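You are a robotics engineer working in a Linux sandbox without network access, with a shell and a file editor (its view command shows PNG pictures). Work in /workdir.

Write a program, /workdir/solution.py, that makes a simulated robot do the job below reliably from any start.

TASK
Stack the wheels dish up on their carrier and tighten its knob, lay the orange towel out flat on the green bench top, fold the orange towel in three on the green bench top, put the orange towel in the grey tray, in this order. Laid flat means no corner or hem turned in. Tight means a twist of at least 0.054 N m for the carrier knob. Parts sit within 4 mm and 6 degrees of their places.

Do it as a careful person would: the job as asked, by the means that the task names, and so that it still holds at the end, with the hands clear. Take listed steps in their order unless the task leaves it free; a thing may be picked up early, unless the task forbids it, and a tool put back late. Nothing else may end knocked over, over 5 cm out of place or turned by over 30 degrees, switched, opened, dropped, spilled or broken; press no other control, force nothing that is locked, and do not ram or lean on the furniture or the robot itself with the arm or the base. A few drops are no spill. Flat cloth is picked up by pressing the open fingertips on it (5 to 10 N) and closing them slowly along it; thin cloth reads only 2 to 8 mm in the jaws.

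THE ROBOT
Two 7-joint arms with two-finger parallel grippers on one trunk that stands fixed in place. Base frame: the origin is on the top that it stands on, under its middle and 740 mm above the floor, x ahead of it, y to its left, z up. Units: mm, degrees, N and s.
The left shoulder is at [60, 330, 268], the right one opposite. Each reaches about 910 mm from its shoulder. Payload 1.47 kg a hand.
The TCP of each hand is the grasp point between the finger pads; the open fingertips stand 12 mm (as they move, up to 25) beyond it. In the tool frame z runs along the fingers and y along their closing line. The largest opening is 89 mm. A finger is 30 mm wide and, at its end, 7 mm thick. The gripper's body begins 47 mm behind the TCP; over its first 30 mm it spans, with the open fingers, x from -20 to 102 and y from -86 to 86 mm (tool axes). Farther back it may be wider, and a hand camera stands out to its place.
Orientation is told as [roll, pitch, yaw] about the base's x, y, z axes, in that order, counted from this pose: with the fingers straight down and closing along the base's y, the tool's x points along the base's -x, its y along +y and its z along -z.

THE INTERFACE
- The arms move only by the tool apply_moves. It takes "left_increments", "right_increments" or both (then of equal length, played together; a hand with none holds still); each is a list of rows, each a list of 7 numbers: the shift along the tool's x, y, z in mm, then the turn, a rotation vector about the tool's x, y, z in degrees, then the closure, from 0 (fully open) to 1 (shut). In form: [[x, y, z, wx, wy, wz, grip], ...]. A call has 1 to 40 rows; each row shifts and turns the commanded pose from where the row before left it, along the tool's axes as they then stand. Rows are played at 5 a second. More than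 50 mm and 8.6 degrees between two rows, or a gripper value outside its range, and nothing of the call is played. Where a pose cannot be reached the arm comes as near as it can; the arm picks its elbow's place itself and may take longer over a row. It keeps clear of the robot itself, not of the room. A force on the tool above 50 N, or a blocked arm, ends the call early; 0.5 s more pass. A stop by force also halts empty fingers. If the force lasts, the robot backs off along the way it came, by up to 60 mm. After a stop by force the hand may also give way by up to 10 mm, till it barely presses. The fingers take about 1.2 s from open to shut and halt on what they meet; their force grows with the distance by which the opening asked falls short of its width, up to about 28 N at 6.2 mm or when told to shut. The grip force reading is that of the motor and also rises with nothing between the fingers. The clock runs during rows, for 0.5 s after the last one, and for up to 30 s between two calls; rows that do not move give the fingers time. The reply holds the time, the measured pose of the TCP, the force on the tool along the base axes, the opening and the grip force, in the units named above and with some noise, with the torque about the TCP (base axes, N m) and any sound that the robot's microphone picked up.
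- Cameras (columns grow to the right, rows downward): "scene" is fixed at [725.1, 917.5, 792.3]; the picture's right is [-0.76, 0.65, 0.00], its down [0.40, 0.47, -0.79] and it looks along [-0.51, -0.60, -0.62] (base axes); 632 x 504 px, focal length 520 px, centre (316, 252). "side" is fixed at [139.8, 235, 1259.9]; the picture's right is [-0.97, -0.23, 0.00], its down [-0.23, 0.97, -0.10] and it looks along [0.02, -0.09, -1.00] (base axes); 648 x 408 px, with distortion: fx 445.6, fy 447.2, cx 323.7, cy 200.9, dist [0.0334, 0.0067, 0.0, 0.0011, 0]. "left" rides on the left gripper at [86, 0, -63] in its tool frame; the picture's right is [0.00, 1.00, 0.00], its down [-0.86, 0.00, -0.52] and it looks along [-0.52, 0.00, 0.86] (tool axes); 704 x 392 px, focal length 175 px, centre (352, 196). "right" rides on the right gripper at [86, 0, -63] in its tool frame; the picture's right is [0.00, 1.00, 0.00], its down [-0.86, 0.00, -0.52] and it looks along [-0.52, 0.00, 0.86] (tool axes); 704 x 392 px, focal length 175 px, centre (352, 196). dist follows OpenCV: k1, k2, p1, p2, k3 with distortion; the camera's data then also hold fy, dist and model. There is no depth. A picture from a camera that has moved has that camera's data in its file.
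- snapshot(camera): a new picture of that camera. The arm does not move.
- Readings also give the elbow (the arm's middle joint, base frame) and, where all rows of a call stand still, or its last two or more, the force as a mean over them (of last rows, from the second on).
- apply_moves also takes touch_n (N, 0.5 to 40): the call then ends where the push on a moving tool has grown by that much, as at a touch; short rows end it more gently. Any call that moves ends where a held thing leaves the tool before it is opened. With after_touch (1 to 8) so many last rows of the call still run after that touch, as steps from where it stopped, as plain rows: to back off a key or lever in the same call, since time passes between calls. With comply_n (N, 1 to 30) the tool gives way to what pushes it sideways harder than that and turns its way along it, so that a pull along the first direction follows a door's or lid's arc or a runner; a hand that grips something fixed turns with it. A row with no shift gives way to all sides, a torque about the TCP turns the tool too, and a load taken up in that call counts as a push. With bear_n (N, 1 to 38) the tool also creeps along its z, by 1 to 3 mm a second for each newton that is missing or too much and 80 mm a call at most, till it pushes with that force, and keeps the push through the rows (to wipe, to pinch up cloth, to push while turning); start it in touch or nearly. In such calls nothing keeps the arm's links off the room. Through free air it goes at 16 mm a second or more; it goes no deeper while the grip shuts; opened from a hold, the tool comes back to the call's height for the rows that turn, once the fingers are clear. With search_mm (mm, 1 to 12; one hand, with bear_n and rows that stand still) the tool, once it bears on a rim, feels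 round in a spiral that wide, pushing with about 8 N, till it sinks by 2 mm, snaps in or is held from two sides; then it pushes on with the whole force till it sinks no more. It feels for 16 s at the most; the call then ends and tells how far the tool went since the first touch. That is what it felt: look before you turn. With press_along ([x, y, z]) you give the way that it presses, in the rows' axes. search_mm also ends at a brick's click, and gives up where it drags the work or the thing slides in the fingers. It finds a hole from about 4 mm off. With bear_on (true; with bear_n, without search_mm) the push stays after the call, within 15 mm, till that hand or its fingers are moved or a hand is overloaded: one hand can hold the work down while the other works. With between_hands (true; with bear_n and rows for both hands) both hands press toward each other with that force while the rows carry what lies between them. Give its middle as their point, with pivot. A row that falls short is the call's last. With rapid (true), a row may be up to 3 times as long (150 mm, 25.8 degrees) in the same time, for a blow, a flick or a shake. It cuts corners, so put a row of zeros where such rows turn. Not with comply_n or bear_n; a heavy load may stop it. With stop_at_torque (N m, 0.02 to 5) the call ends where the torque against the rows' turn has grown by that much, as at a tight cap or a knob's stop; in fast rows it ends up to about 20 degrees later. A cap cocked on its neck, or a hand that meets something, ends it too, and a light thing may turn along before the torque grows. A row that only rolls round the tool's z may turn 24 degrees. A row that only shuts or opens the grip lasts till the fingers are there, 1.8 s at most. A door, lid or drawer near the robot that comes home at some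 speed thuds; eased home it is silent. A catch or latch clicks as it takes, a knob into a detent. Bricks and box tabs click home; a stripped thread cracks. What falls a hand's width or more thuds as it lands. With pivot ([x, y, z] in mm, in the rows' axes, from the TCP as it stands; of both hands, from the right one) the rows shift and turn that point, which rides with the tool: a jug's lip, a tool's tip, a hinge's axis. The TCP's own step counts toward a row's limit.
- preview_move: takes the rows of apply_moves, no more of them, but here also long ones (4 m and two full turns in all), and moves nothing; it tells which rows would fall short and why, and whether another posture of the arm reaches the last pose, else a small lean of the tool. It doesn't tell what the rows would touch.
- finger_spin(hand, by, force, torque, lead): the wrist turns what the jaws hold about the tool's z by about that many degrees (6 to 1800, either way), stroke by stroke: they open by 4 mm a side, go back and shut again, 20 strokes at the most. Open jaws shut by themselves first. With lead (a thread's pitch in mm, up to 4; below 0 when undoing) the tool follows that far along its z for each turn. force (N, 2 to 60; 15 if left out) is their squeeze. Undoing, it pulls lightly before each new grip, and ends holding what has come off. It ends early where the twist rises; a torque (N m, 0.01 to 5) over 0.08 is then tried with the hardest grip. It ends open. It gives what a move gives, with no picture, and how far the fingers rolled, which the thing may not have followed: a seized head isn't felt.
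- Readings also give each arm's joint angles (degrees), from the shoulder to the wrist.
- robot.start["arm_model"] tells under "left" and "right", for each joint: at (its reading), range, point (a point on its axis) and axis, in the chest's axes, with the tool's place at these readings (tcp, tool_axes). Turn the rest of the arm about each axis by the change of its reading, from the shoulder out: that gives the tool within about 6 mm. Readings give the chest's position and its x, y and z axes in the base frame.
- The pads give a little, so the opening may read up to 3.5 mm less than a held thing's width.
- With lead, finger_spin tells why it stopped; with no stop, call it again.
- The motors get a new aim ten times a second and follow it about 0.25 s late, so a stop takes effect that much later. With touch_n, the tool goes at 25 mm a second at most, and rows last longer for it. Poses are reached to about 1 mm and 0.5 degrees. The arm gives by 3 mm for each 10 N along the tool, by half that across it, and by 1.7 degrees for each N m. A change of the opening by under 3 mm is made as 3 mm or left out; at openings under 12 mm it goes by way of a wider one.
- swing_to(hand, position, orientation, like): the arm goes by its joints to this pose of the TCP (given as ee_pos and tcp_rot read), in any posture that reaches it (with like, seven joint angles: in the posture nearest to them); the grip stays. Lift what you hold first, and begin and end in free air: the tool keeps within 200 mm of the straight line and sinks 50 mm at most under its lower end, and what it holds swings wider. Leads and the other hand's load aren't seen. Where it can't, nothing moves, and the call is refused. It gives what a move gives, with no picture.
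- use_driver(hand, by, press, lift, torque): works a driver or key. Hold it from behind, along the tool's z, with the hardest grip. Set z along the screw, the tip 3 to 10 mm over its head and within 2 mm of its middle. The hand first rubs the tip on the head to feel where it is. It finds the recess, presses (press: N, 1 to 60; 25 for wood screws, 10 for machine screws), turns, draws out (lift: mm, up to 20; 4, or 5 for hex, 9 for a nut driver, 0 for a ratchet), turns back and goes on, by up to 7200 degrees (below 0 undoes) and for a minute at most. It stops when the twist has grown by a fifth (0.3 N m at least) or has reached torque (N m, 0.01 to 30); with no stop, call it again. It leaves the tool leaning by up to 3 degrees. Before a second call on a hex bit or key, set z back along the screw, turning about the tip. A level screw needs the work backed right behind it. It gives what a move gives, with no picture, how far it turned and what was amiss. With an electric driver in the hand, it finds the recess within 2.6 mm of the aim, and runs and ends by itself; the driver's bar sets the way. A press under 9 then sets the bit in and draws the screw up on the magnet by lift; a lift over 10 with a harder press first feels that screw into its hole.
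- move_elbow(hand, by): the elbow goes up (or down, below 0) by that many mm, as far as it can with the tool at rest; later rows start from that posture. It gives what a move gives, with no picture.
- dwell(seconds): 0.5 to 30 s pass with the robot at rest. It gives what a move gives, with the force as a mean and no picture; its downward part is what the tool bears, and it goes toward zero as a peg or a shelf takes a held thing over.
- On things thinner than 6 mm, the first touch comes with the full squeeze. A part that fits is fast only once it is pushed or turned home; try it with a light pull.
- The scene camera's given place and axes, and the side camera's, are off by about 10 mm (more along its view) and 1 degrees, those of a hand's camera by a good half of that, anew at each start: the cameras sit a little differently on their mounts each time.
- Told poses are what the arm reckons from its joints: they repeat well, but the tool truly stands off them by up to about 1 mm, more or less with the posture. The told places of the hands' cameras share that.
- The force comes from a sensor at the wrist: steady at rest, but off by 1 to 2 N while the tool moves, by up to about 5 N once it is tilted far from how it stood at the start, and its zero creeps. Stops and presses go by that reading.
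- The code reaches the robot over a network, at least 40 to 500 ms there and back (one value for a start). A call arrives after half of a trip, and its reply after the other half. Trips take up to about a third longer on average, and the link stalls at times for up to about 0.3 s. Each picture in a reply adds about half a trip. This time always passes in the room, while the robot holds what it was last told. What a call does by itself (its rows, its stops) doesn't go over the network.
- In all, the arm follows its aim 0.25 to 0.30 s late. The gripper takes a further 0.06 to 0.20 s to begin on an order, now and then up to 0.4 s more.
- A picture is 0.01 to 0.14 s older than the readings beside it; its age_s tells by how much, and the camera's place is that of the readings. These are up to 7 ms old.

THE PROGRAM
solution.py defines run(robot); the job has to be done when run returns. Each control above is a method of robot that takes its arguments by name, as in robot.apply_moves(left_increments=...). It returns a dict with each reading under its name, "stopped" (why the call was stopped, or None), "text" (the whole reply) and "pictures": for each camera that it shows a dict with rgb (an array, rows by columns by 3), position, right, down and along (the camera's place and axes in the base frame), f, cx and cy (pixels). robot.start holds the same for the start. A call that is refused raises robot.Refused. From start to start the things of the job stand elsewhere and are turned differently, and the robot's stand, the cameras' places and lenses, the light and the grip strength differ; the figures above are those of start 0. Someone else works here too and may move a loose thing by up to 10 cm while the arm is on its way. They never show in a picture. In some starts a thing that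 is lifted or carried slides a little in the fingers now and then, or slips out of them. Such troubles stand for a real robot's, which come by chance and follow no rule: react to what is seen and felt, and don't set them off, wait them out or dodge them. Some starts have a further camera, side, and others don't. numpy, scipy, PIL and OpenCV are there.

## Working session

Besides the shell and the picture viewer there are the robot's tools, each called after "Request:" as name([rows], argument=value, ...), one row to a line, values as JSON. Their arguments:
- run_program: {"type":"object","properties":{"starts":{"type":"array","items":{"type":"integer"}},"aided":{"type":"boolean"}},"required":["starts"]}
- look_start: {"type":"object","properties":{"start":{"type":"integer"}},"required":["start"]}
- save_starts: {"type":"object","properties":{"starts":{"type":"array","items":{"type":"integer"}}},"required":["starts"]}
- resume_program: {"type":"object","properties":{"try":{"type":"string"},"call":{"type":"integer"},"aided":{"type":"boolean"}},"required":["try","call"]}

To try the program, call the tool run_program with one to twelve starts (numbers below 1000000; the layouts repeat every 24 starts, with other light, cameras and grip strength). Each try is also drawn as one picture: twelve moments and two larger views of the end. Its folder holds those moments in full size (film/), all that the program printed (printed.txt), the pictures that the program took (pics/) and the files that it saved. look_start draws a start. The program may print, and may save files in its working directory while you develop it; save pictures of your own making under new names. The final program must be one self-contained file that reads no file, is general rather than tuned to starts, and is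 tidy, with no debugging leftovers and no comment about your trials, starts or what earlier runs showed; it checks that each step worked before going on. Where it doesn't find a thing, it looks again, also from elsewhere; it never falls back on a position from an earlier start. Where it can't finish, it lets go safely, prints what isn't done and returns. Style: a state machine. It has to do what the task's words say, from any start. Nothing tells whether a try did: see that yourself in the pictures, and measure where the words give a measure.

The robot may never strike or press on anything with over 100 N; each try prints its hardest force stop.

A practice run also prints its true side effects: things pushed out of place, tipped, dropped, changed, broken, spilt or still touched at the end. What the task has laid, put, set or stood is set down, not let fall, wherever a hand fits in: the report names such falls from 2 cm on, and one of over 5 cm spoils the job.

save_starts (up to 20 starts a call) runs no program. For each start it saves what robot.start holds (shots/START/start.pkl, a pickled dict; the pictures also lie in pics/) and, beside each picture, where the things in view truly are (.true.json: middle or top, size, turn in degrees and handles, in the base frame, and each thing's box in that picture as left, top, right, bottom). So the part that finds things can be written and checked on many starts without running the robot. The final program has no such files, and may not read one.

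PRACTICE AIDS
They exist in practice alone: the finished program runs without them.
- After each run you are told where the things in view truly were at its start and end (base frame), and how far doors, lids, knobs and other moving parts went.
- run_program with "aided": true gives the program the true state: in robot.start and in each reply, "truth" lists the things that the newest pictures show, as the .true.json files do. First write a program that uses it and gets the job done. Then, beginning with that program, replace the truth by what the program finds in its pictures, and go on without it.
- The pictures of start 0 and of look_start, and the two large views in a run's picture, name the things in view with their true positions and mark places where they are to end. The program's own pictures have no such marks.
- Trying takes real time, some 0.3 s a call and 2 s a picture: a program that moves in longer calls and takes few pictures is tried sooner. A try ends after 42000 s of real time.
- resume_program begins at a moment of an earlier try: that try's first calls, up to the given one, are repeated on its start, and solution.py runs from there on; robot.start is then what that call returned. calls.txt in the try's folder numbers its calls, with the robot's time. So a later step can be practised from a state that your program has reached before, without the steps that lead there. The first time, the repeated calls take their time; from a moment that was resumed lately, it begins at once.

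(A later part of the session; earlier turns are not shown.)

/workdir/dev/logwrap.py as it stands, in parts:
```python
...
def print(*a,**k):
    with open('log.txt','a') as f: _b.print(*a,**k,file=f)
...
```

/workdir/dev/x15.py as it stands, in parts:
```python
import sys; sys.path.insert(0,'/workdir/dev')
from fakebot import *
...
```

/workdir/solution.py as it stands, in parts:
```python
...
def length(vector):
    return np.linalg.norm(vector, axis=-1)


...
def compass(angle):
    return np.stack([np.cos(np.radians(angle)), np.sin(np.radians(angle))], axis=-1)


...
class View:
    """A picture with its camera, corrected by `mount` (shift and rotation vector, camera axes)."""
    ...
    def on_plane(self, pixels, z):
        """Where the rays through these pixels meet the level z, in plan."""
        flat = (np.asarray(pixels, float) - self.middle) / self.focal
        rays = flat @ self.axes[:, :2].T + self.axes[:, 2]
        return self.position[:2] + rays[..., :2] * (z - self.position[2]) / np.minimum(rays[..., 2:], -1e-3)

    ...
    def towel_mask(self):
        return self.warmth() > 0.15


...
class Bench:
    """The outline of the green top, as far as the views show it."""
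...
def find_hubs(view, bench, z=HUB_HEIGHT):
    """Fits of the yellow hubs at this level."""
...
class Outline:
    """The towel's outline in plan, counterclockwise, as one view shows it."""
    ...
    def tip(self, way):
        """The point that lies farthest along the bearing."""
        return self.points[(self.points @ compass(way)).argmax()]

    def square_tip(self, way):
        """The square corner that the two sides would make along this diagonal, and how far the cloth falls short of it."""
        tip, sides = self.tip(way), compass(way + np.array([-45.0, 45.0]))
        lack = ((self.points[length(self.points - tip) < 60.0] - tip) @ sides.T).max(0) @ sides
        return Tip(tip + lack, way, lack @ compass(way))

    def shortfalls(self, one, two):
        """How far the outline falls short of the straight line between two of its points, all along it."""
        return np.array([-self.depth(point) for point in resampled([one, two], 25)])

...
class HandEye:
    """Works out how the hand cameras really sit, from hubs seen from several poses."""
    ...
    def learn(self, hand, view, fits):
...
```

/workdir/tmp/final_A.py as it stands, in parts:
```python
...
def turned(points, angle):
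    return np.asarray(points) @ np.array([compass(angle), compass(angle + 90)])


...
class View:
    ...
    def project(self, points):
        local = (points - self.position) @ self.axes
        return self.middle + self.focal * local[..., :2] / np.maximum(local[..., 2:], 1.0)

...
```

View /workdir/tmp/a.png

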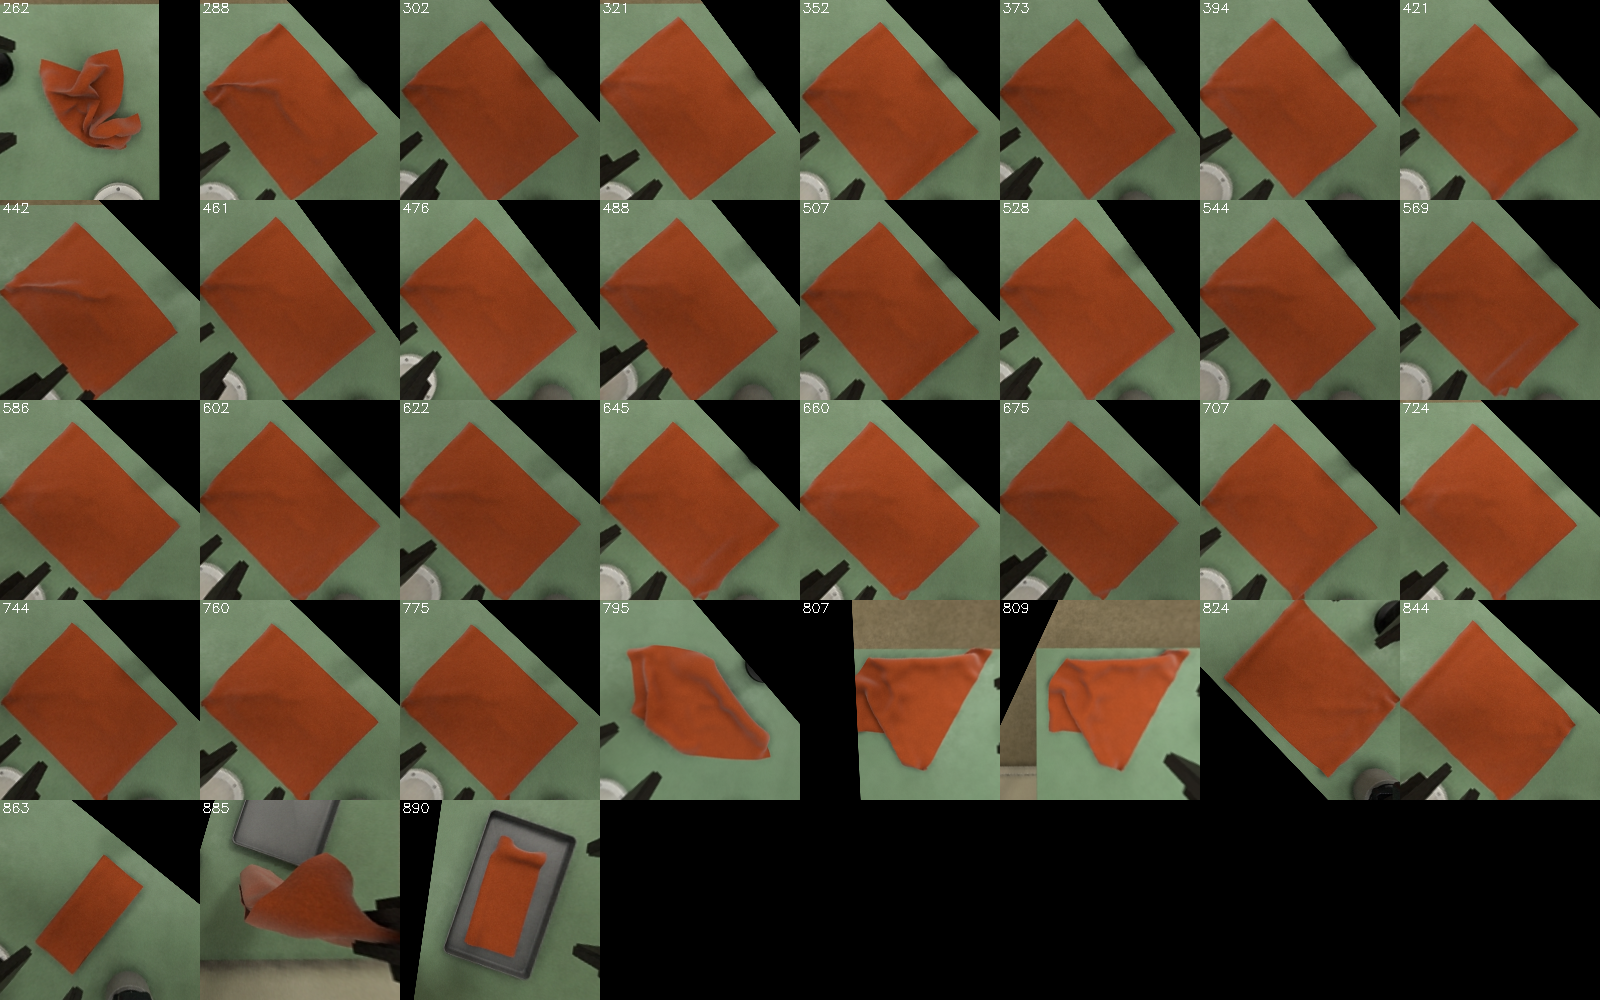

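View /workdir/tmp/b.png

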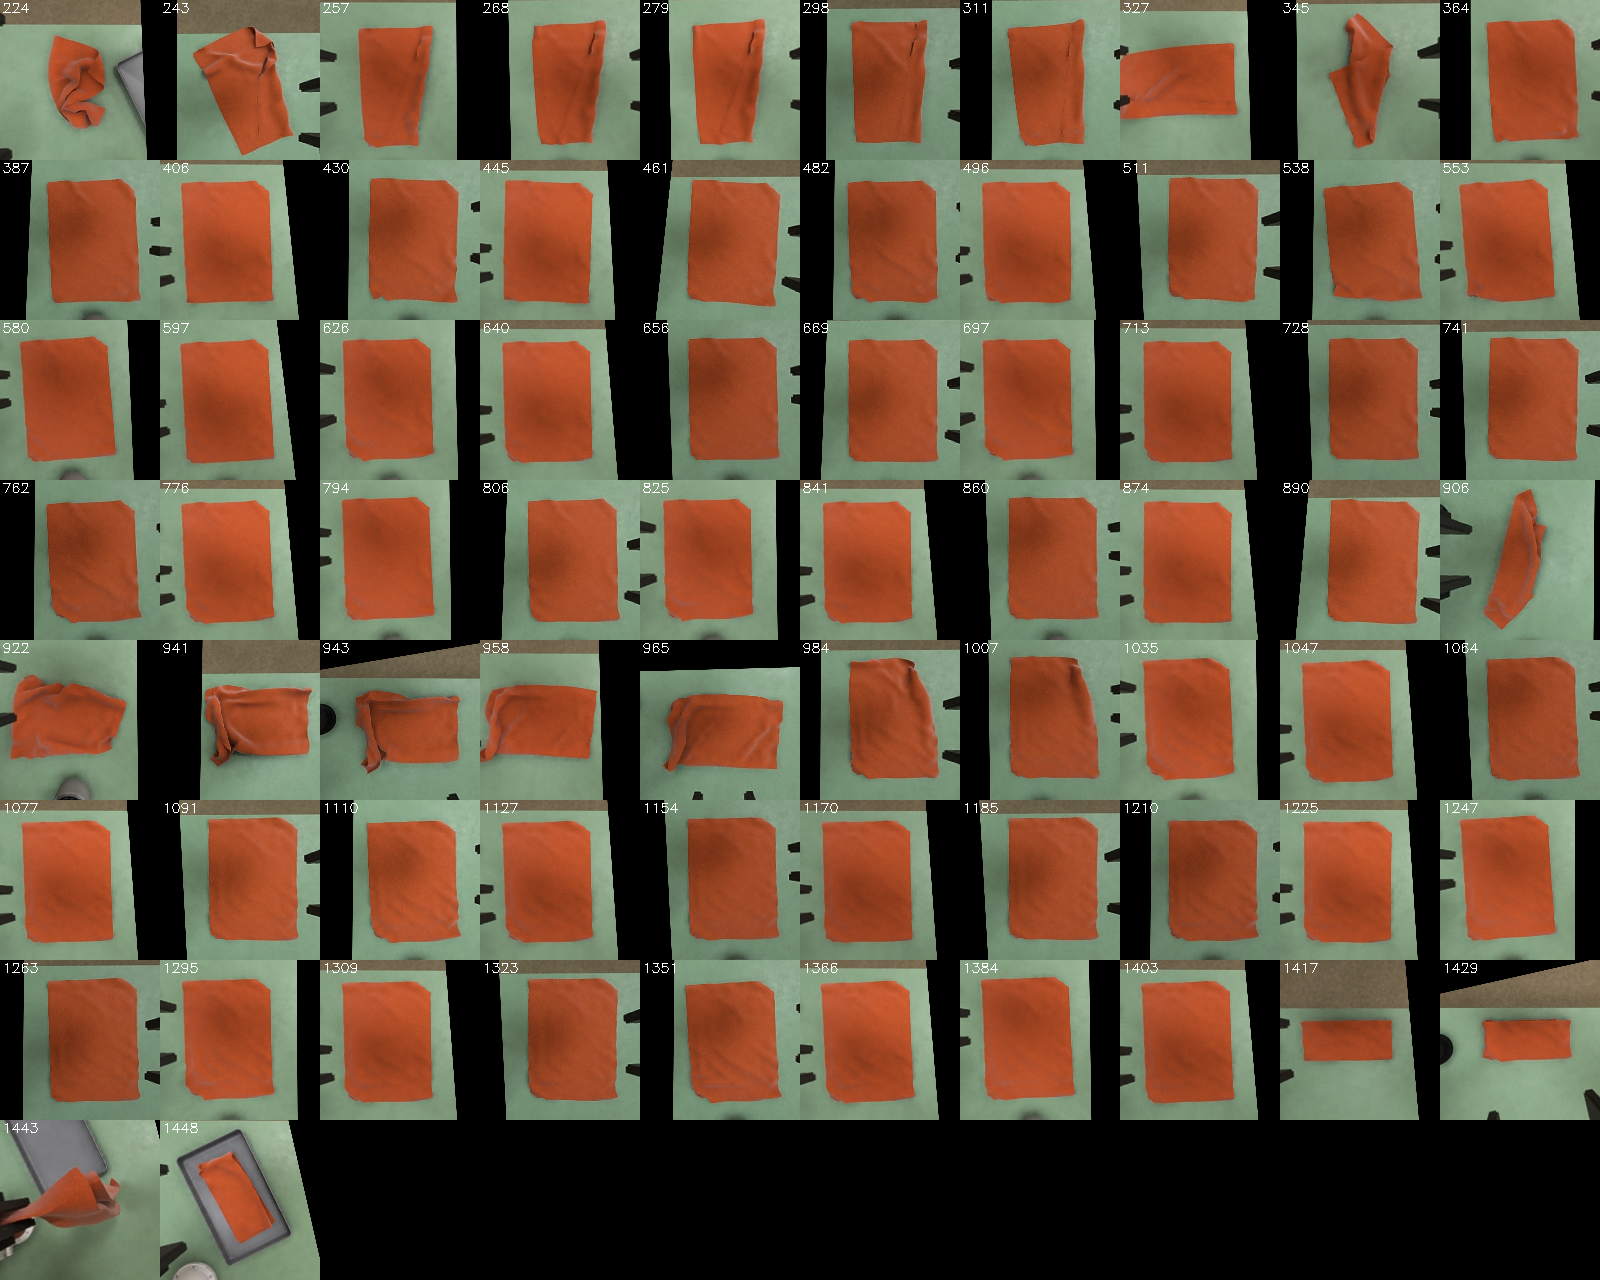

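```bash
cd /workdir; cat src/b_vision.py
```

```text
# ------------------------------------------------------------------------------------ vision

BENCH_TINT = np.array([0.83, 1.0, 0.78], np.float32)  # red, green and blue, under neutral light
BLUR = 0.8  # pixels by which the mask of a bright thing reaches beyond it
STRAY_LEVEL = 35.0  # about that of the hub of a wheel that has fallen on its edge or onto something


def balanced(image):
    """The image without its camera's colour cast, going by the green bench top."""
    pixels = image[::3, ::3].reshape(-1, 3)
    tints = pixels[pixels[:, 1] > 50.0] / pixels[pixels[:, 1] > 50.0, 1:2]
    bench = tints[(np.abs(tints[:, 0] * tints[:, 2] - 0.62) < 0.16) & (tints[:, 0] < 1.08)]
    return image * BENCH_TINT / np.median(bench, axis=0) if len(bench) > 600 else image


class View:
    """A picture with its camera, corrected by `mount` (shift and rotation vector, camera axes)."""

    def __init__(self, picture, mount=np.zeros(6)):
        self.picture = picture
        self.position, self.axes = mounted(*told_place(picture), mount)
        self.focal = np.array([picture["f"], picture.get("fy", picture["f"])])
        self.middle = np.array([picture["cx"], picture["cy"]]) - 0.5
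        image = cv2.GaussianBlur(np.asarray(picture["rgb"], np.float32), (0, 0), 0.7)
        self.red, self.green, self.blue = cv2.split(balanced(image))

    def project(self, points):
        local = (points - self.position) @ self.axes
        return self.middle + self.focal * local[..., :2] / np.maximum(local[..., 2:], 1.0)

    def on_plane(self, pixels, z):
        """Where the rays through these pixels meet the level z, in plan."""
        flat = (np.asarray(pixels, float) - self.middle) / self.focal
        rays = flat @ self.axes[:, :2].T + self.axes[:, 2]
        return self.position[:2] + rays[..., :2] * (z - self.position[2]) / np.minimum(rays[..., 2:], -1e-3)

    def sample(self, image, points, outside=np.nan):
        pixels = np.clip(self.project(points), -1e4, 1e4).astype(np.float32)
        grid = pixels.reshape(pixels.shape[0], -1, 2)
        values = cv2.remap(np.asarray(image, np.float32), grid, None, cv2.INTER_LINEAR, borderValue=outside)
        return values.reshape(pixels.shape[:-1])

    def shows(self, points):
        """Whether the points lie within the picture and clear of the hand's own fingers."""
        column, row = np.moveaxis(self.project(points), -1, 0)
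        aside, below = np.abs(column - self.middle[0]) / self.focal[0], (row - self.middle[1]) / self.focal[1]
        inside = (np.minimum(column, row) > 2) & (column < self.red.shape[1] - 3) & (row < self.red.shape[0] - 3)
        return inside & ((below < 0.24) | (aside > 0.45 + below))

    def is_above(self, points):
        """Whether the camera looks down on the points steeply enough to place them well."""
        return length(points[..., :2] - self.position[:2]) < 1.7 * self.position[2]

    def greenness(self):
        return np.clip(np.minimum(2 * self.green - self.red - self.blue, 5 * (self.green - self.red)), 0, None)

    def warmth(self):
        return (self.red - self.green - 0.6 * np.maximum(self.green - self.blue, 0)) / (self.red + 15)

    def bench_mask(self):
        return (self.greenness() > 0.17 * self.green + 2) & (self.blue > 0.55 * self.green) & (self.green > 35)

    def hub_mask(self):
        return (self.blue < 0.72 * self.green - 8) & (self.green > 0.8 * self.red) & (self.green < 1.1 * self.red)

    def knob_mask(self):
        return (self.warmth() > 0.28) & (self.green - self.blue < 0.16 * (self.red - self.blue))

    def dark_mask(self):
        return ~self.bench_mask() & ~self.towel_mask() & (self.green < 135)

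    def towel_mask(self):
        return self.warmth() > 0.15


def told_place(picture):
    axes = np.column_stack([picture["right"], picture["down"], picture["along"]])
    return np.array(picture["position"], float), axes


def mounted(position, axes, mount):
    return position + axes @ mount[:3], axes @ Rotation.from_rotvec(mount[3:], degrees=True).as_matrix()


def blobs(mask, least):
    """The pixels (column, row) of each patch of the mask, the largest first."""
    _, labels, stats, _ = cv2.connectedComponentsWithStats(mask.astype(np.uint8))
    sizes = stats[1:, cv2.CC_STAT_AREA]
    return [np.argwhere(labels == index + 1)[:, ::-1] for index in np.argsort(-sizes)[:20] if sizes[index] >= least]


def level_grid(low, high, cell, z):
    x, y = np.meshgrid(np.arange(low[0], high[0], cell), np.arange(low[1], high[1], cell))
    return np.stack([x, y, np.full_like(x, z)], -1)


Fit = namedtuple("Fit", "centre angle grown share")


def round_rim(radius):
    normals = compass(np.arange(0.0, 360.0, 4.0))
    return radius * normals, normals


def oblong_rim(long_side, short_side):
    points, normals = [], []
    for angle in (0.0, 90.0, 180.0, 270.0):
        for t in np.linspace(-0.85, 0.85, 22):
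            points.append((compass(angle) + t * compass(angle + 90)) * [long_side / 2, short_side / 2])
            normals.append(compass(angle))
    return np.array(points), np.array(normals)


def fit_prism(view, feature, rim, heights, centre, angle=0.0, reach=8.0):
    """Fit the silhouette of an upright prism to where `feature` falls off most steeply outward."""
    centre, grown, share = np.array(centre[:2], float), 0.0, 0.0
    for span in (reach, reach / 2, 0.0):
        arms, normals = turned(rim[0], angle), turned(rim[1], angle)
        facing = ((view.position[:2] - centre - arms) * normals).sum(1) > 0
        points = np.column_stack([centre + arms, np.where(facing, *heights)])
        outward = np.column_stack([normals, np.zeros(len(normals))])
        per_mm = np.maximum(length(view.project(points + outward) - view.project(points)), 0.1)
        offsets = np.maximum(span, 2.5 / per_mm)[:, None] * np.linspace(-1, 1, 41)
        profile = view.sample(feature, points[:, None] + offsets[..., None] * outward[:, None])
        fall = np.nan_to_num(profile[:, :-4] - profile[:, 4:]).clip(0)
        steepest = fall.argmax(1)
        near = np.abs(offsets[:, 2:-2] - offsets[np.arange(len(fall)), steepest + 2][:, None]) * per_mm[:, None] < 2.0
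        mass = (fall - 0.5 * fall.max(1, keepdims=True)).clip(0) * near + 1e-9
        found = (mass * offsets[:, 2:-2]).sum(1) / mass.sum(1)
        slope = fall.max(1) / ((offsets[:, 4] - offsets[:, 0]) * per_mm)
        clear = slope > max(0.3 * np.percentile(slope, 75), 2.5)
        if clear.sum() < 12:
            return Fit(centre, angle, grown, 0.0)
        lever = np.radians(arms[:, 0] * normals[:, 1] - arms[:, 1] * normals[:, 0])
        terms = np.column_stack([normals, lever, np.ones(len(normals))])
        change, scale = np.zeros(4), np.maximum(0.5, 0.6 / per_mm)
        for softness in (8.0, 4.0, 2.0, 1.0, 1.0, 1.0):
            weights = clear / scale ** 2 / (1 + ((found - terms @ change) / (softness * scale)) ** 2) ** 2
            prior = np.diag([1e-6, 1e-6, 1e-6, 0.02 * weights.sum() + 1e-6])
            change = np.linalg.solve(terms.T * weights @ terms + prior, terms.T * weights @ found)
        centre, angle, grown = centre + change[:2], angle + change[2], change[3]
        share = np.mean(clear & (np.abs(found - terms @ change) < 1.6 * scale))
    return Fit(centre, angle, grown, share)


def fit_hub(view, centre, z=HUB_HEIGHT):
    return fit_prism(view, view.red + view.green - 1.5 * view.blue, round_rim(HUB_RADIUS), (z, z), centre, reach=6.0)


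def fit_knob(view, centre, z=0.0):
    heights = (z + KNOB_NECK, z + KNOB_HEIGHT)
    return fit_prism(view, view.red - view.green, round_rim(KNOB_RADIUS), heights, centre, reach=6.0)


def fit_foot(view, centre):
    return fit_prism(view, -view.green - 2 * view.greenness(), round_rim(FOOT_RADIUS), (0.0, FOOT_HEIGHT), centre)


class Bench:
    """The outline of the green top, as far as the views show it."""

    def __init__(self, views):
        below = []
        for view in views:
            for patch in blobs(view.bench_mask(), 1500):
                points = view.on_plane(patch, 0.0)
                below.append(points[view.is_above(points)])
        if sum(map(len, below)) < 1500:
            raise Setback("the bench top is not in view")
        points = np.concatenate(below).astype(np.float32)
        hull = cv2.convexHull(points)
        self.corners, self.area = hull[:, 0].astype(float), cv2.contourArea(hull)
        self.inward = turned(unit(np.roll(self.corners, -1, 0) - self.corners), 90.0)
        self.low, self.high = self.corners.min(0), self.corners.max(0)

    def margin(self, points):
        """How far inside the outline the points lie."""
        return (points[..., :2] @ self.inward.T - (self.corners * self.inward).sum(1)).min(-1)


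def ring_share(view, mask, centre, radius, z):
    """How much of a level circle the mask covers."""
    ring = centre + round_rim(radius)[0]
    return view.sample(mask, np.column_stack([ring, np.full(len(ring), z)]), 0.0).mean()


def find_hubs(view, bench, z=HUB_HEIGHT):
    """Fits of the yellow hubs at this level."""
    fits = []
    for patch in blobs(view.hub_mask(), 25):
        points = view.on_plane(patch, z)
        centre = (points.min(0) + points.max(0)) / 2
        if bench.margin(centre) > -10 and 28 < np.ptp(points, axis=0).max() < 65:
            fit = fit_hub(view, centre, z)
            if fit.share > 0.6 and -2.5 < fit.grown < 3.4 and all(length(fit.centre - f.centre) > 30 for f in fits):
                fits.append(fit)
    return fits


def fit_stray(sightings, near):
    """(misfit in pixels, middle, axes) of a wheel in any attitude, from the pixels of its hub in several views."""
    ways = compass(np.arange(0.0, 360.0, 30.0)).T

    def placed(unknowns):
        return unknowns[:3], Rotation.from_rotvec([*unknowns[3:], 0.0], degrees=True).as_matrix()

    def misses(unknowns):
        (middle, axes), rows = placed(unknowns), []
        for view, pixels in sightings:
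            face = middle + math.copysign(HUB_HEIGHT / 2, (view.position - middle) @ axes[:, 2]) * axes[:, 2]
            rim = view.project(face + round_rim(HUB_RADIUS)[0] @ axes[:, :2].T)
            rows.append((rim @ ways).max(0) + BLUR - (pixels @ ways).max(0))
        return np.concatenate(rows)

    guesses = [[*near, STRAY_LEVEL, *(tilt * compass(way))] for tilt, way in product((30.0, 85.0), range(0, 360, 45))]
    best = min((least_squares(misses, guess, loss="soft_l1", max_nfev=30) for guess in guesses), key=lambda fit: fit.cost)
    return np.abs(best.fun).mean(), *placed(best.x)


def patch_middle(mask, near):
    """The pixel in the middle of the mask's patch around the given pixel; NaN where there is none."""
    whole = cv2.morphologyEx(mask.astype(np.uint8), cv2.MORPH_OPEN, np.ones((2, 2)))
    moments = [cv2.moments(cv2.convexHull(patch.astype(np.float32))) for patch in blobs(whole, 150)]
    middles = [np.array([m["m10"], m["m01"]]) / m["m00"] for m in moments if m["m00"] > 0]
    return next((middle for middle in middles if length(middle - near) < 25.0), np.full(2, np.nan))


def find_knobs(view, bench):
    fits = []
    for patch in blobs(view.knob_mask(), 15):
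        points = view.on_plane(patch, KNOB_HEIGHT - 4.0)
        if bench.margin(points.mean(0)) > -10 and 18 < np.ptp(points, axis=0).max() < 75:
            fit = fit_knob(view, points.mean(0))
            red = ring_share(view, view.knob_mask(), fit.centre, 8.0, KNOB_HEIGHT - 4.0)
            on_hub = ring_share(view, view.hub_mask(), fit.centre, 24.0, KNOB_HEIGHT)
            if fit.share > 0.45 and -4.5 < fit.grown < 2.5 and red > 0.7 and on_hub < 0.3:
                fits.append(fit)
    return fits


def wheel_topple(view, centre):
    """By how many quarter turns a wheel is off dish up: the dish is bright, its hollow back is shaded."""
    yellow = view.red + view.green - 2 * view.blue
    rim = max(ring_share(view, yellow, centre, radius, HUB_HEIGHT) for radius in (20.0, 21.0, 22.0, 23.0))
    return 0 if ring_share(view, yellow, centre, 15.0, HUB_HEIGHT) > 0.83 * rim else 2


def knob_topple(view, centre):
    """By how many quarter turns the knob is off upright, going by where its bore lies in a slanting view."""
    places = level_grid(centre - 10.0, centre + 10.1, 0.5, KNOB_HEIGHT)
    red = view.sample(view.red, places, 0.0)
    around = cv2.morphologyEx(red, cv2.MORPH_CLOSE, cv2.getStructuringElement(cv2.MORPH_ELLIPSE, (19, 19)))
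    light = cv2.GaussianBlur(red / (around + 1.0), (0, 0), 2.0)
    beyond, beside = turned(places.reshape(-1, 3)[light.argmin(), :2] - centre, -bearing(centre - view.position[:2]))
    print("DEV bore", np.round([beyond, beside], 1), light.min().round(2))
    if light.min() > 0.7 or abs(beside) > 2.0 or not -3.0 < beyond < 4.5:
        return 1
    return 2 if beyond > 0.7 else 0


def is_foot(view, fit, least_share):
    green = ring_share(view, view.bench_mask(), fit.centre, FOOT_RADIUS - 9.0, FOOT_HEIGHT / 2)
    return fit.share > least_share and -3.5 < fit.grown < 1.5 and green < 0.17 and view.shows(at_height(fit.centre, 0.0))


def count_stack(view, carrier):
    """How many wheels are on the carrier, by the level at which a hub fits over its foot."""
    misfits = [4.0]
    for count in range(1, WHEEL_COUNT + 1):
        fit = fit_hub(view, carrier, hub_level(count))
        seen = fit.share > 0.45 and ring_share(view, view.hub_mask(), fit.centre, 19.0, hub_level(count)) > 0.4
        misfits.append(0.5 * length(fit.centre - carrier) + abs(fit.grown) if seen else math.inf)
    return int(np.argmin(misfits))


def hangs_askew(view, carrier, count):
    """Whether a hub shows about where the top one of so many belongs, but not as a level circle."""
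    fit = fit_hub(view, carrier, hub_level(count))
    is_there = ring_share(view, view.hub_mask(), carrier, 12.0, hub_level(count) + 5.0) > 0.6
    print("DEV hub", round(fit.share, 2), round(fit.grown, 1), length(fit.centre - carrier).round(1), is_there)
    return is_there and (fit.share < 0.7 or fit.grown > 0.0 and fit.grown + length(fit.centre - carrier) > 3.2)


def hub_level(count):
    """Height of the top hub when so many wheels are on the carrier."""
    return FOOT_HEIGHT + (count - 1) * WHEEL_HEIGHT + HUB_HEIGHT


def shape_match(evidence, shape, cell):
    """At each cell of a plan, the mean evidence within the shape less that just around it."""
    reach = cell * math.ceil((length(np.array(shape.half)) + shape.radius + 22.0) / cell)
    gap = shape.gap(level_grid((-reach, -reach), (reach + 1, reach + 1), cell, 0.0))
    inside, around = gap < 0, (gap >= 0) & (gap < 22.0)
    return cv2.filter2D(evidence, -1, inside / inside.sum() - around / around.sum(), borderType=cv2.BORDER_CONSTANT)


def find_carriers(view, bench):
    """Fits of the carrier's dark round foot, bare or under its wheels."""
    cell = 3.0
    grid = level_grid(bench.low, bench.high, cell, 0.0)
    dark = view.dark_mask()
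    covered = np.minimum(view.sample(dark, grid, 0.0), view.sample(dark, grid + [0, 0, FOOT_HEIGHT], 0.0))
    match = shape_match(covered * (bench.margin(grid) > 0), Block((0, 0), FOOT_RADIUS - 2.0, 0.0), cell)
    places = list(grid[(match == cv2.dilate(match, np.ones((15, 15)))) & (match > 0.55) & view.shows(grid)][:12])
    places += [fit.centre for count in range(WHEEL_COUNT) for fit in find_hubs(view, bench, hub_level(count + 1))]
    fits = [fit_foot(view, place) for place in places
            if min(block.gap(place) for block in TRUNK + PEDESTALS) > FOOT_RADIUS - 10]
    return [fit for fit in fits if is_foot(view, fit, 0.57)]


def find_towels(view, bench):
    fits = []
    for patch in blobs(view.towel_mask(), 300):
        points = view.on_plane(patch, 10.0)
        points = points[bench.margin(points) > 0]
        if len(points) > len(patch) / 2 and cv2.contourArea(cv2.convexHull(points.astype(np.float32))) > 6000.0:
            fits.append(Fit(points.mean(0), 0.0, 0.0, min(len(points) / 8000.0, 1.0)))
    return fits


def tray_outline(tray):
    return Block(tray.centre, 0.0, TRAY_HEIGHT, (TRAY_LENGTH / 2, TRAY_WIDTH / 2), tray.angle)


def tray_walls(tray):
    sides = ((TRAY_LENGTH, TRAY_WIDTH), (TRAY_WIDTH, TRAY_LENGTH)) * 2
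    return [Block(tray.centre + compass(tray.angle + 90.0 * index) * (across / 2 - 2.5), 3.0, TRAY_HEIGHT,
                  (2.5, along / 2), tray.angle + 90.0 * index) for index, (across, along) in enumerate(sides)]


def find_trays(view, bench):
    cell = 6.0
    grid = level_grid(bench.low, bench.high, cell, TRAY_HEIGHT - 5)
    grey = ~view.bench_mask() & (view.green > 40) & (np.abs(view.red - view.blue) < 0.3 * view.green)
    evidence = view.sample(grey + 0.6 * view.towel_mask() - view.bench_mask(), grid, 0.0) * (bench.margin(grid) > 0)
    best = (-math.inf, None, None)
    for angle in np.arange(-90.0, 90.0, 4.0):
        match = shape_match(evidence, tray_outline(Fit((0, 0), angle, 0.0, 0.0)), cell)
        if match.max() > best[0]:
            best = (match.max(), grid.reshape(-1, 3)[match.argmax()], angle)
    fit = fit_prism(view, -150 * view.greenness() / (view.green + 20), oblong_rim(TRAY_LENGTH, TRAY_WIDTH),
                    (0.0, TRAY_HEIGHT), best[1], best[2], reach=20.0)
    return [fit] if best[0] > 1.1 and fit.share > 0.5 and abs(fit.grown) < 8.0 else []


Corner = namedtuple("Corner", "point inward angle arms merit index")
Tip = namedtuple("Tip", "point way bluntness")
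Oblong = namedtuple("Oblong", "centre angle length width")


def oblong_corners(oblong, inset=0.0):
    """Far left, far right, near left and near right corner, looking along the oblong's angle."""
    half = np.array([oblong.length, oblong.width]) / 2 - inset
    return oblong.centre + turned(np.array([(1, 1), (1, -1), (-1, 1), (-1, -1)]) * half, oblong.angle)


class Outline:
    """The towel's outline in plan, counterclockwise, as one view shows it."""

    STEP = 2.0

    def __init__(self, view, near, z=2.0):
        grid = level_grid(near - 330.0, near + 330.0, 1.0, z)
        mask = (view.sample(view.warmth(), grid, -1.0) > 0.12).astype(np.uint8)
        loops = cv2.findContours(mask, cv2.RETR_EXTERNAL, cv2.CHAIN_APPROX_NONE)[0]
        loop = max(loops, key=cv2.contourArea, default=None)
        if loop is None or cv2.contourArea(loop) < 6000.0:
            raise Setback("the towel is not where it was")
        closed = np.concatenate([loop[:1, 0], loop[::-1, 0]]) + grid[0, 0, :2]
        run = np.concatenate([[0.0], np.cumsum(length(np.diff(closed, axis=0)))])
        points = np.stack([np.interp(np.arange(0.0, run[-1], self.STEP), run, axis) for axis in closed.T], -1)
        self.points = (np.roll(points, 1, 0) + 2 * points + np.roll(points, -1, 0)) / 4
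        self.area = cv2.contourArea(loop)
        self.is_whole = view.shows(np.column_stack([points, np.full(len(points), z)])).all()
        centre, sides, angle = cv2.minAreaRect(self.points.astype(np.float32))
        self.box = Oblong(np.array(centre), wrap(angle + 90.0 * (sides[1] > sides[0]), 180.0), max(sides), min(sides))

    def depth(self, point):
        """How far inside the outline the point lies."""
        return cv2.pointPolygonTest(self.points.astype(np.float32), tuple(map(float, point[:2])), True)

    def tip(self, way):
        """The point that lies farthest along the bearing."""
        return self.points[(self.points @ compass(way)).argmax()]

    def square_tip(self, way):
        """The square corner that the two sides would make along this diagonal, and how far the cloth falls short of it."""
        tip, sides = self.tip(way), compass(way + np.array([-45.0, 45.0]))
        lack = ((self.points[length(self.points - tip) < 60.0] - tip) @ sides.T).max(0) @ sides
        return Tip(tip + lack, way, lack @ compass(way))

    def shortfalls(self, one, two):
        """How far the outline falls short of the straight line between two of its points, all along it."""
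        return np.array([-self.depth(point) for point in resampled([one, two], 25)])

    def is_still_in(self, view, near):
        """Whether a later view shows this outline around the given point."""
        points = level_grid(near - 48.0, near + 49.0, 6.0, 2.0).reshape(-1, 3)
        depths = np.array([self.depth(point) for point in points])
        parallax = 8.0 if self.area > 0.85 * self.box.length * self.box.width else 18.0
        telling = view.shows(points) & (np.abs(depths) > parallax)
        cloth = view.sample(view.towel_mask(), points, 0.0) > 0.5
        return cloth[telling & (depths > 0)].sum() >= 0.75 * (telling & (depths > 0)).sum() and (
            cloth[telling & (depths < 0)].sum() <= 0.3 * (telling & (depths < 0)).sum())

    def corners(self):
        """The tips of the outline; their merit is near 1 where they look like a corner of the cloth."""
        points = self.points
        turn = wrap(bearing(np.roll(points, -9, 0) - points) - bearing(points - np.roll(points, 9, 0)))
        peaks = (turn > 32.0) & (turn == np.max([np.roll(turn, by) for by in range(-8, 9)], axis=0))
        corners = []
        for index in np.flatnonzero(peaks):
            sides = [points[(index + way * np.arange(2, 46)) % len(points)] for way in (1, -1)]
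            arms = [unit(side[10] - side[1]) for side in sides]
            straight = [self.straight_run(side) for side in sides]
            angle = (bearing(arms[1]) - bearing(arms[0])) % 360.0
            merit = math.exp(-((angle - 88.0) / 26.0) ** 2) * (0.3 + 0.4 * min(straight) + 0.3 * max(straight))
            corners.append(Corner(points[index], compass(bearing(arms[0]) + angle / 2), angle, arms, merit, index))
        return corners

    @staticmethod
    def straight_run(side):
        """The part of a stretch of outline that runs straight from its start."""
        for end in range(4, len(side)):
            if np.abs((side[:end] - side[0]) @ turned(unit(side[end] - side[0]), 90.0)).max() > 2.5:
                return end / len(side)
        return 1.0


class HandEye:
    """Works out how the hand cameras really sit, from hubs seen from several poses."""

    SPREAD = np.array([6.0, 6.0, 8.0, 0.8, 0.8, 0.8])

    def __init__(self):
        self.mount = {hand: np.zeros(6) for hand in HANDS}
        self.marks = {hand: [] for hand in HANDS}
        self.sightings = {hand: [] for hand in HANDS}

    def is_known(self, hand):
        return len(self.sightings[hand]) >= 2 * len(self.marks[hand]) + 2

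    def learn(self, hand, view, fits):
        marks = self.marks[hand]
        for fit in fits:
            if fit.share < 0.85:
                continue
            gate = (0.03 if self.is_known(hand) else 0.12) * length(at_height(fit.centre, 0) - view.position)
            gaps = [length(mark - fit.centre) for mark in marks] + [gate]
            index = int(np.argmin(gaps))
            if index == len(marks):
                marks.append(fit.centre)
            pixel = view.project(at_height(fit.centre, HUB_HEIGHT))
            self.sightings[hand].append((index, *told_place(view.picture), pixel))
        if len(self.sightings[hand]) > len(marks):
            self.solve(hand, view)

    def solve(self, hand, lens):
        index, positions, axes, pixels = (np.array(column) for column in zip(*self.sightings[hand]))

        def misses(unknowns):
            places, turns = mounted(positions, axes, unknowns[:6])
            hubs = np.column_stack([unknowns[6:].reshape(-1, 2)[index], np.full(len(index), HUB_HEIGHT)])
            local = ((hubs - places)[:, None] @ turns)[:, 0]
            miss = (lens.middle + lens.focal * local[:, :2] / local[:, 2:] - pixels) / (0.25 + 40.0 / local[:, 2:])
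            return np.concatenate([miss.ravel(), unknowns[:6] / self.SPREAD])

        guess = np.concatenate([self.mount[hand], np.ravel(self.marks[hand])])
        answer = least_squares(misses, guess, loss="soft_l1", f_scale=2.0, max_nfev=25).x
        self.mount[hand], self.marks[hand] = answer[:6], list(answer[6:].reshape(-1, 2))
```

```bash
cd /workdir; cat > dev/reflat.py <<'E'
"""reflat.py RUN_startS cx cy : redo the flatness measures from the pictures"""
import sys,json,glob,re; sys.path.insert(0,'/workdir')
import numpy as np,cv2
from PIL import Image
import solution as S
S.print=lambda *a:None
def load(run):
    P=[]
    for f in sorted(glob.glob('/workdir/runs/'+run+'/pics/*t.png'),key=lambda f:int(f.split('/')[-1].split('_')[0])):
        n,h=f.split('/')[-1][:-4].split('_'); d=json.load(open(f[:-3]+'json')); d={k:(np.array(x) if isinstance(x,list) else x) for k,x in d.items()}; d['file']=f
        if int(n): P.append((int(n),h,d))
    return P
def rgb(d):
    if 'rgb' not in d: d['rgb']=np.array(Image.open(d['file']).convert('RGB'))
    return d
def calib(P,carrier):
    B=S.Bench([S.View(rgb(d)) for n,h,d in P[:4]]); H=S.HandEye()
    for n,h,d in P[4:]:
        if n>130 or d['position'][2]>330 or d['position'][2]<100: continue
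        v=S.View(rgb(d),H.mount[h]); H.learn(h,v,[f for f in S.find_hubs(v,B) if S.length(f.centre-carrier)>90 and S.length(d['position'][:2]-carrier)>130])
    return H
def checks(P,H):
    for i,(n,h,d) in enumerate(P[:-2]):
        if not (295<d['position'][2]<378 and all(225<P[i+k][2]['position'][2]<240 for k in (1,2))): continue
        v=S.View(rgb(d),H.mount[h]); px=np.argwhere(v.towel_mask())[:,::-1]
        if len(px)<1500: continue
        o=S.Outline(v,v.on_plane(np.median(px,0),2.)); box=o.box; hems=[]
        for k in (1,2):
            m,g,e=P[i+k]; w=S.View(rgb(e),H.mount[g]); way=box.angle+180*((e['position'][:2]-box.centre)@S.compass(box.angle)<0)
            q=S.Outline(w,box.centre); hems.append((m,g,way,q,w))
        yield n,h,o,hems
if __name__=='__main__':
    P=load(sys.argv[1]); H=calib(P,np.array(sys.argv[2:4],float)); print({h:m.round(1).tolist() for h,m in H.mount.items()})
    for n,h,o,hems in checks(P,H):
        s=f'{n}{h[0]} {o.box.length:.0f}x{o.box.width:.0f} {o.area/910:.0f}%'; T=[]
        for m,g,way,q,w in hems:
            l,r=q.tip(way+45),q.tip(way-45); T.append((l,r))
            s+=f' | {g[0]} {way:.0f} wid {S.TOWEL_WIDTH-14-S.length(l-r):.0f} bow {q.shortfalls(l,r).max()-7:.0f} blunt {q.square_tip(way+45).bluntness-8.5:.0f},{q.square_tip(way-45).bluntness-8.5:.0f}'
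        print(s,'| sides %.0f %.0f'%(342-S.length(T[0][0]-T[1][1]),342-S.length(T[0][1]-T[1][0])))
E
python3 dev/reflat.py 042_start26 387 -47
```

```text
{'left': [2.1, 5.1, 4.0, -0.4, -0.1, -0.1], 'right': [-6.3, 4.4, 2.7, 0.0, -0.3, 0.0]}
12r 284x183 32% | r 28 wid 58 bow 9 blunt 0,1 | r 28 wid 42 bow 11 blunt -5,38 | sides 106 169
23l 310x164 37% | l 25 wid 58 bow -5 blunt -7,30 | l 25 wid 179 bow -7 blunt 4,20 | sides 284 120
288r 347x254 91% | l 219 wid -8 bow -7 blunt -7,-4 | l 39 wid 3 bow -7 blunt 4,-1 | sides 1 27
302r 352x255 96% | l 219 wid -10 bow -6 blunt -7,-4 | l 39 wid -3 bow -7 blunt 5,-3 | sides -7 13
321r 353x255 96% | l 220 wid -8 bow -7 blunt -7,-4 | l 40 wid -2 bow -7 blunt 8,-4 | sides -10 11
352r 343x263 94% | l 40 wid -6 bow -7 blunt 8,-4 | l 220 wid -24 bow -7 blunt -6,-7 | sides 28 6
373r 348x258 93% | l 220 wid -11 bow 2 blunt -4,-6 | l 40 wid -6 bow -7 blunt 7,-5 | sides -5 27
394r 352x258 95% | l 224 wid -12 bow -1 blunt -5,-6 | l 44 wid -4 bow -7 blunt 9,-4 | sides -8 28
421r 342x259 92% | l 43 wid -9 bow -7 blunt 8,-4 | l 223 wid -17 bow -3 blunt -7,-3 | sides 37 7
442r 348x256 93% | l 221 wid -9 bow -7 blunt -5,-5 | l 41 wid 3 bow -7 blunt 2,-3 | sides -7 17
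461r 351x256 96% | l 220 wid -11 bow -6 blunt -6,-6 | l 40 wid -6 bow -7 blunt 4,-4 | sides -9 9
476r 352x257 96% | r 220 wid -12 bow -7 blunt -7,-6 | l 40 wid -5 bow -7 blunt 4,-5 | sides -11 10
488r 351x257 96% | r 221 wid -12 bow -7 blunt -6,-5 | l 41 wid -6 bow -7 blunt 4,-4 | sides -11 10
507r 343x264 94% | l 40 wid -8 bow -7 blunt 4,-5 | l 220 wid -26 bow -5 blunt -6,-7 | sides 25 1
528r 348x259 95% | l 220 wid -12 bow -1 blunt -5,-3 | l 40 wid -6 bow -7 blunt 5,-5 | sides -8 21
544r 351x258 96% | l 222 wid -8 bow -5 blunt -5,-3 | l 42 wid -6 bow -7 blunt 7,-5 | sides -7 14
569r 344x255 94% | l 45 wid -8 bow -7 blunt 6,-5 | l 225 wid 1 bow -2 blunt -6,6 | sides 23 4
586r 349x256 96% | l 45 wid -7 bow -7 blunt 6,-4 | l 225 wid -4 bow -4 blunt -4,-1 | sides 15 -7
602r 350x258 96% | l 225 wid -10 bow -7 blunt -5,-2 | l 45 wid -5 bow -7 blunt 6,-4 | sides -8 15
622r 350x256 96% | r 226 wid -7 bow -6 blunt -5,-3 | l 46 wid -6 bow -7 blunt 6,-4 | sides -9 14
645r 344x257 94% | l 45 wid -7 bow -7 blunt 6,-5 | l 225 wid -4 bow 5 blunt -5,2 | sides 19 -1
660r 350x256 96% | l 225 wid -7 bow -4 blunt -5,-2 | l 45 wid -5 bow -7 blunt 6,-4 | sides -8 15
675r 349x257 96% | l 226 wid -8 bow -5 blunt -5,-2 | l 46 wid -6 bow -7 blunt 7,-4 | sides -5 17
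707r 338x259 91% | l 44 wid -7 bow -7 blunt 6,-4 | l 224 wid -15 bow 0 blunt -6,1 | sides 37 4
724r 343x259 92% | l 225 wid -9 bow -2 blunt -6,-0 | l 45 wid -6 bow -7 blunt 5,-4 | sides 4 25
744r 347x260 93% | l 225 wid -11 bow -4 blunt -6,-1 | l 45 wid -5 bow -7 blunt 6,-4 | sides 3 25
760r 344x260 92% | l 226 wid -10 bow -4 blunt -6,-1 | l 46 wid -3 bow -7 blunt 8,-4 | sides 5 24
775r 345x259 92% | l 226 wid -11 bow -5 blunt -6,-1 | l 46 wid -6 bow -7 blunt 7,-4 | sides 6 26
824r 347x257 94% | l 45 wid -13 bow -7 blunt -3,-5 | l 225 wid -10 bow -7 blunt 3,0 | sides 14 11
844r 353x259 95% | l 46 wid -15 bow -7 blunt -4,-6 | l 226 wid -9 bow -7 blunt 2,0 | sides 5 8
```

```bash
cd /workdir; cat > dev/recorner.py <<'E'
"""recorner.py RUN_startS cx cy n... : zoom on the bluntest corner of each check"""
import sys; sys.path.insert(0,'/workdir/dev')
from reflat import *
P=load(sys.argv[1]); H=calib(P,np.array(sys.argv[2:4],float)); want=set(map(int,sys.argv[4:])); tiles=[]; N=260
for n,h,o,hems in checks(P,H):
    if n not in want: continue
    t,w=max(((q.square_tip(way+s),w) for m,g,way,q,w in hems for s in (45,-45)),key=lambda p:p[0].bluntness)
    g=S.turned(np.stack(np.meshgrid(np.linspace(25,-95,N),np.linspace(60,-60,N),indexing='ij'),-1),t.way)+t.point
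    uv=w.project(np.concatenate([g,np.full((N,N,1),2.)],-1).reshape(-1,3)).reshape(N,N,2).astype(np.float32)
    im=cv2.remap(w.picture['rgb'],uv[...,0],uv[...,1],cv2.INTER_CUBIC); cv2.putText(im,'%d b%.0f'%(n,t.bluntness),(2,14),0,.5,(255,255,255),1); tiles.append(im)
tiles+=[np.zeros_like(tiles[0])]*(-len(tiles)%6)
Image.fromarray(np.vstack([np.hstack(tiles[i:i+6]) for i in range(0,len(tiles),6)])).save('/workdir/tmp/a.png')
E
python3 dev/recorner.py 042_start26 387 -47 288 302 321 352 394 442 461 488 544 660 824 844
```

```text
(no output)
```

View /workdir/tmp/a.png

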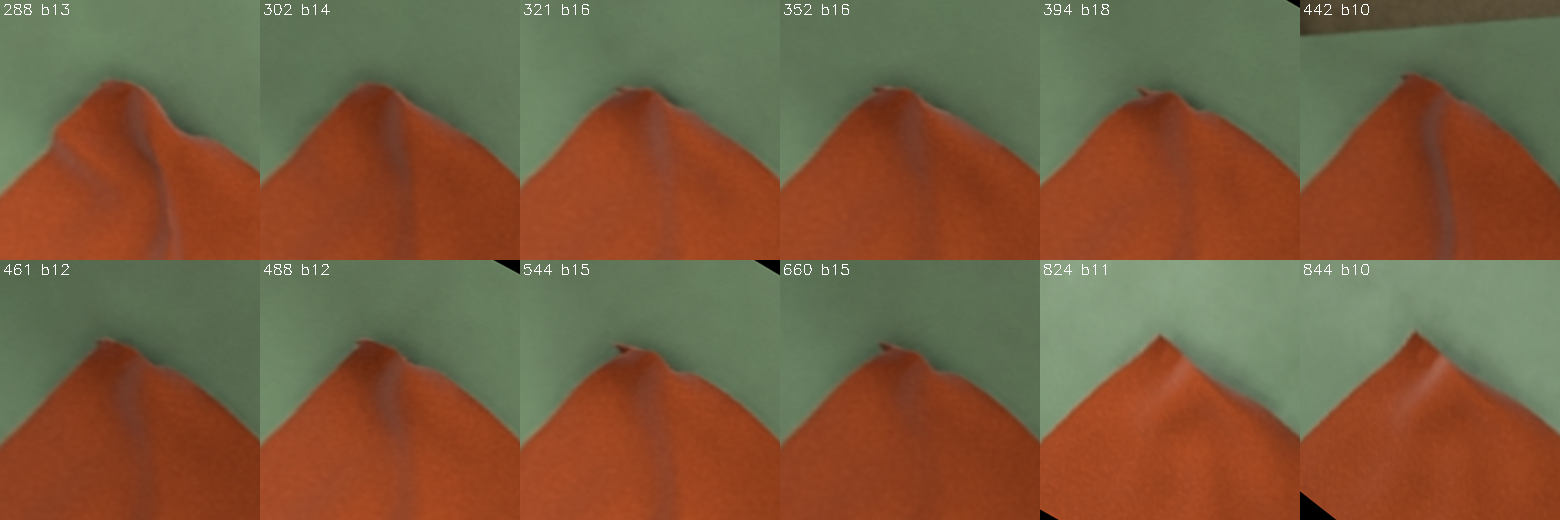

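```bash
cd /workdir; for s in 20 22 25 26 27 31; do stat -c '%y %z %n' runs/042_start$s runs/042_start$s/printed.txt | cut -c1-19,36-55,72-; done; for s in 22 27 24; do python3 dev/reflat.py 042_start$s $(python3 -c "print({22:'185 -87',27:'136 75',24:'357 259'}[$s])") | awk 'NR==1||$1+0>130' | cut -c1-150; done
```

```text
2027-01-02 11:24:04 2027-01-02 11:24:04 runs/042_start20
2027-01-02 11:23:51 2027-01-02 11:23:51 runs/042_start20/printed.txt
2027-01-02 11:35:57 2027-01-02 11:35:57 runs/042_start22
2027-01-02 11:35:32 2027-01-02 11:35:32 runs/042_start22/printed.txt
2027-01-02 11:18:15 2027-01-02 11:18:15 runs/042_start25
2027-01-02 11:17:56 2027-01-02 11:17:56 runs/042_start25/printed.txt
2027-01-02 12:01:45 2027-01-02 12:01:45 runs/042_start26
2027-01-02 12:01:14 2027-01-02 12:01:14 runs/042_start26/printed.txt
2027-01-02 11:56:49 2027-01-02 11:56:49 runs/042_start27
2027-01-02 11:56:15 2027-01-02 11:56:15 runs/042_start27/printed.txt
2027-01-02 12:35:42 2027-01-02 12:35:42 runs/042_start31
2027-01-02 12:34:50 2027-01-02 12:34:50 runs/042_start31/printed.txt
{'left': [-1.9, 2.9, 0.8, 0.1, -0.1, 0.0], 'right': [-1.0, -3.6, -6.4, 0.5, 0.5, 0.3]}
236l 350x258 95% | r -49 wid -9 bow -7 blunt -3,1 | r 131 wid 1 bow -7 blunt -4,13 | sides 20 6
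254l 354x259 97% | r -49 wid -12 bow -7 blunt -5,-2 | r 131 wid 12 bow -5 blunt -4,8 | sides -7 -2
275l 354x259 97% | r -49 wid -10 bow -7 blunt -5,-1 | r 131 wid -4 bow -7 blunt -5,8 | sides 8 -4
299l 356x258 98% | l -50 wid -12 bow -7 blunt -5,-2 | r 130 wid -10 bow -7 blunt -4,6 | sides 7 -5
316l 356x259 98% | r -51 wid -11 bow -7 blunt -5,-2 | r 129 wid -6 bow -7 blunt -4,6 | sides 4 -6
345r 349x257 96% | r 134 wid -8 bow -7 blunt -4,6 | r -46 wid -8 bow -7 blunt -2,4 | sides 11 10
370l 355x258 98% | r -46 wid -7 bow -7 blunt -3,3 | r 134 wid -10 bow -7 blunt -4,5 | sides 6 3
387r 354x259 98% | r -47 wid -13 bow -7 blunt -4,-2 | r 133 wid 4 bow -7 blunt -5,5 | sides -8 -4
402r 355x258 98% | r -48 wid -10 bow -7 blunt -4,-2 | r 132 wid -10 bow -7 blunt -4,6 | sides 4 -4
423r 351x259 96% | r 134 wid -11 bow -7 blunt -5,6 | r -46 wid -11 bow -6 blunt -4,7 | sides 5 18
444r 356x257 97% | r 133 wid -12 bow -7 blunt -3,5 | r -47 wid -6 bow -7 blunt -4,6 | sides 2 6
461r 355x260 98% | r 132 wid -11 bow -7 blunt -3,4 | r -48 wid -11 bow -7 blunt -4,-1 | sides -4 5
475r 356x259 98% | r -48 wid -9 bow -7 blunt -4,-1 | r 132 wid -11 bow -7 blunt -4,4 | sides 3 -3
496r 351x258 96% | r 134 wid -11 bow -7 blunt -4,4 | r -46 wid -7 bow -7 blunt -1,2 | sides 8 11
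517r 356x258 97% | r -46 wid -9 bow -7 blunt -3,-2 | r 134 wid -12 bow -7 blunt -4,4 | sides 7 -1
532r 354x260 98% | r -46 wid -12 bow -7 blunt -5,-4 | r 134 wid -7 bow -7 blunt -4,-1 | sides -5 -6
{'left': [-7.6, -0.9, 1.4, 0.6, 0.1, 0.3], 'right': [7.7, -2.6, 1.5, -0.4, -0.1, 0.1]}
{'left': [3.4, -4.4, -3.0, -0.4, 0.4, 0.1], 'right': [-0.5, -3.9, -0.8, 0.3, -0.1, -0.1]}
279l 345x258 87% | l 22 wid 1 bow -7 blunt -4,4 | l 202 wid 10 bow -7 blunt 15,0 | sides -2 62
315l 364x244 92% | l 191 wid 0 bow -6 blunt 0,-6 | l 11 wid 9 bow -7 blunt -6,2 | sides 9 -10
337l 357x256 97% | l 6 wid -4 bow -7 blunt -5,0 | l 186 wid -13 bow -6 blunt -1,-5 | sides -6 8
351r 360x257 99% | l 186 wid -12 bow -5 blunt -5,-7 | l 6 wid -3 bow -7 blunt -6,1 | sides -9 -12
370r 361x256 99% | r 186 wid -12 bow -6 blunt -6,-7 | r 6 wid -10 bow -7 blunt -6,-4 | sides -12 -12
381r 361x256 99% | l 186 wid -9 bow -5 blunt -6,-7 | l 6 wid -11 bow -7 blunt -6,-4 | sides -11 -11
391l 361x256 99% | l 186 wid -9 bow -6 blunt -6,-4 | l 6 wid -10 bow -7 blunt -6,-4 | sides -12 -9Traceback (most recent call last):
  File "/workdir/dev/reflat.py", line 34, in <module>
    for n,h,o,hems in checks(P,H):
                      ~~~~~~^^^^^
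  File "/workdir/dev/reflat.py", line 30, in checks
    q=S.Outline(w,box.centre); hems.append((m,g,way,q,w))
  File "/workdir/solution.py", line 880, in __init__
    raise Setback("the towel is not where it was")
solution.Setback: the towel is not where it was
```

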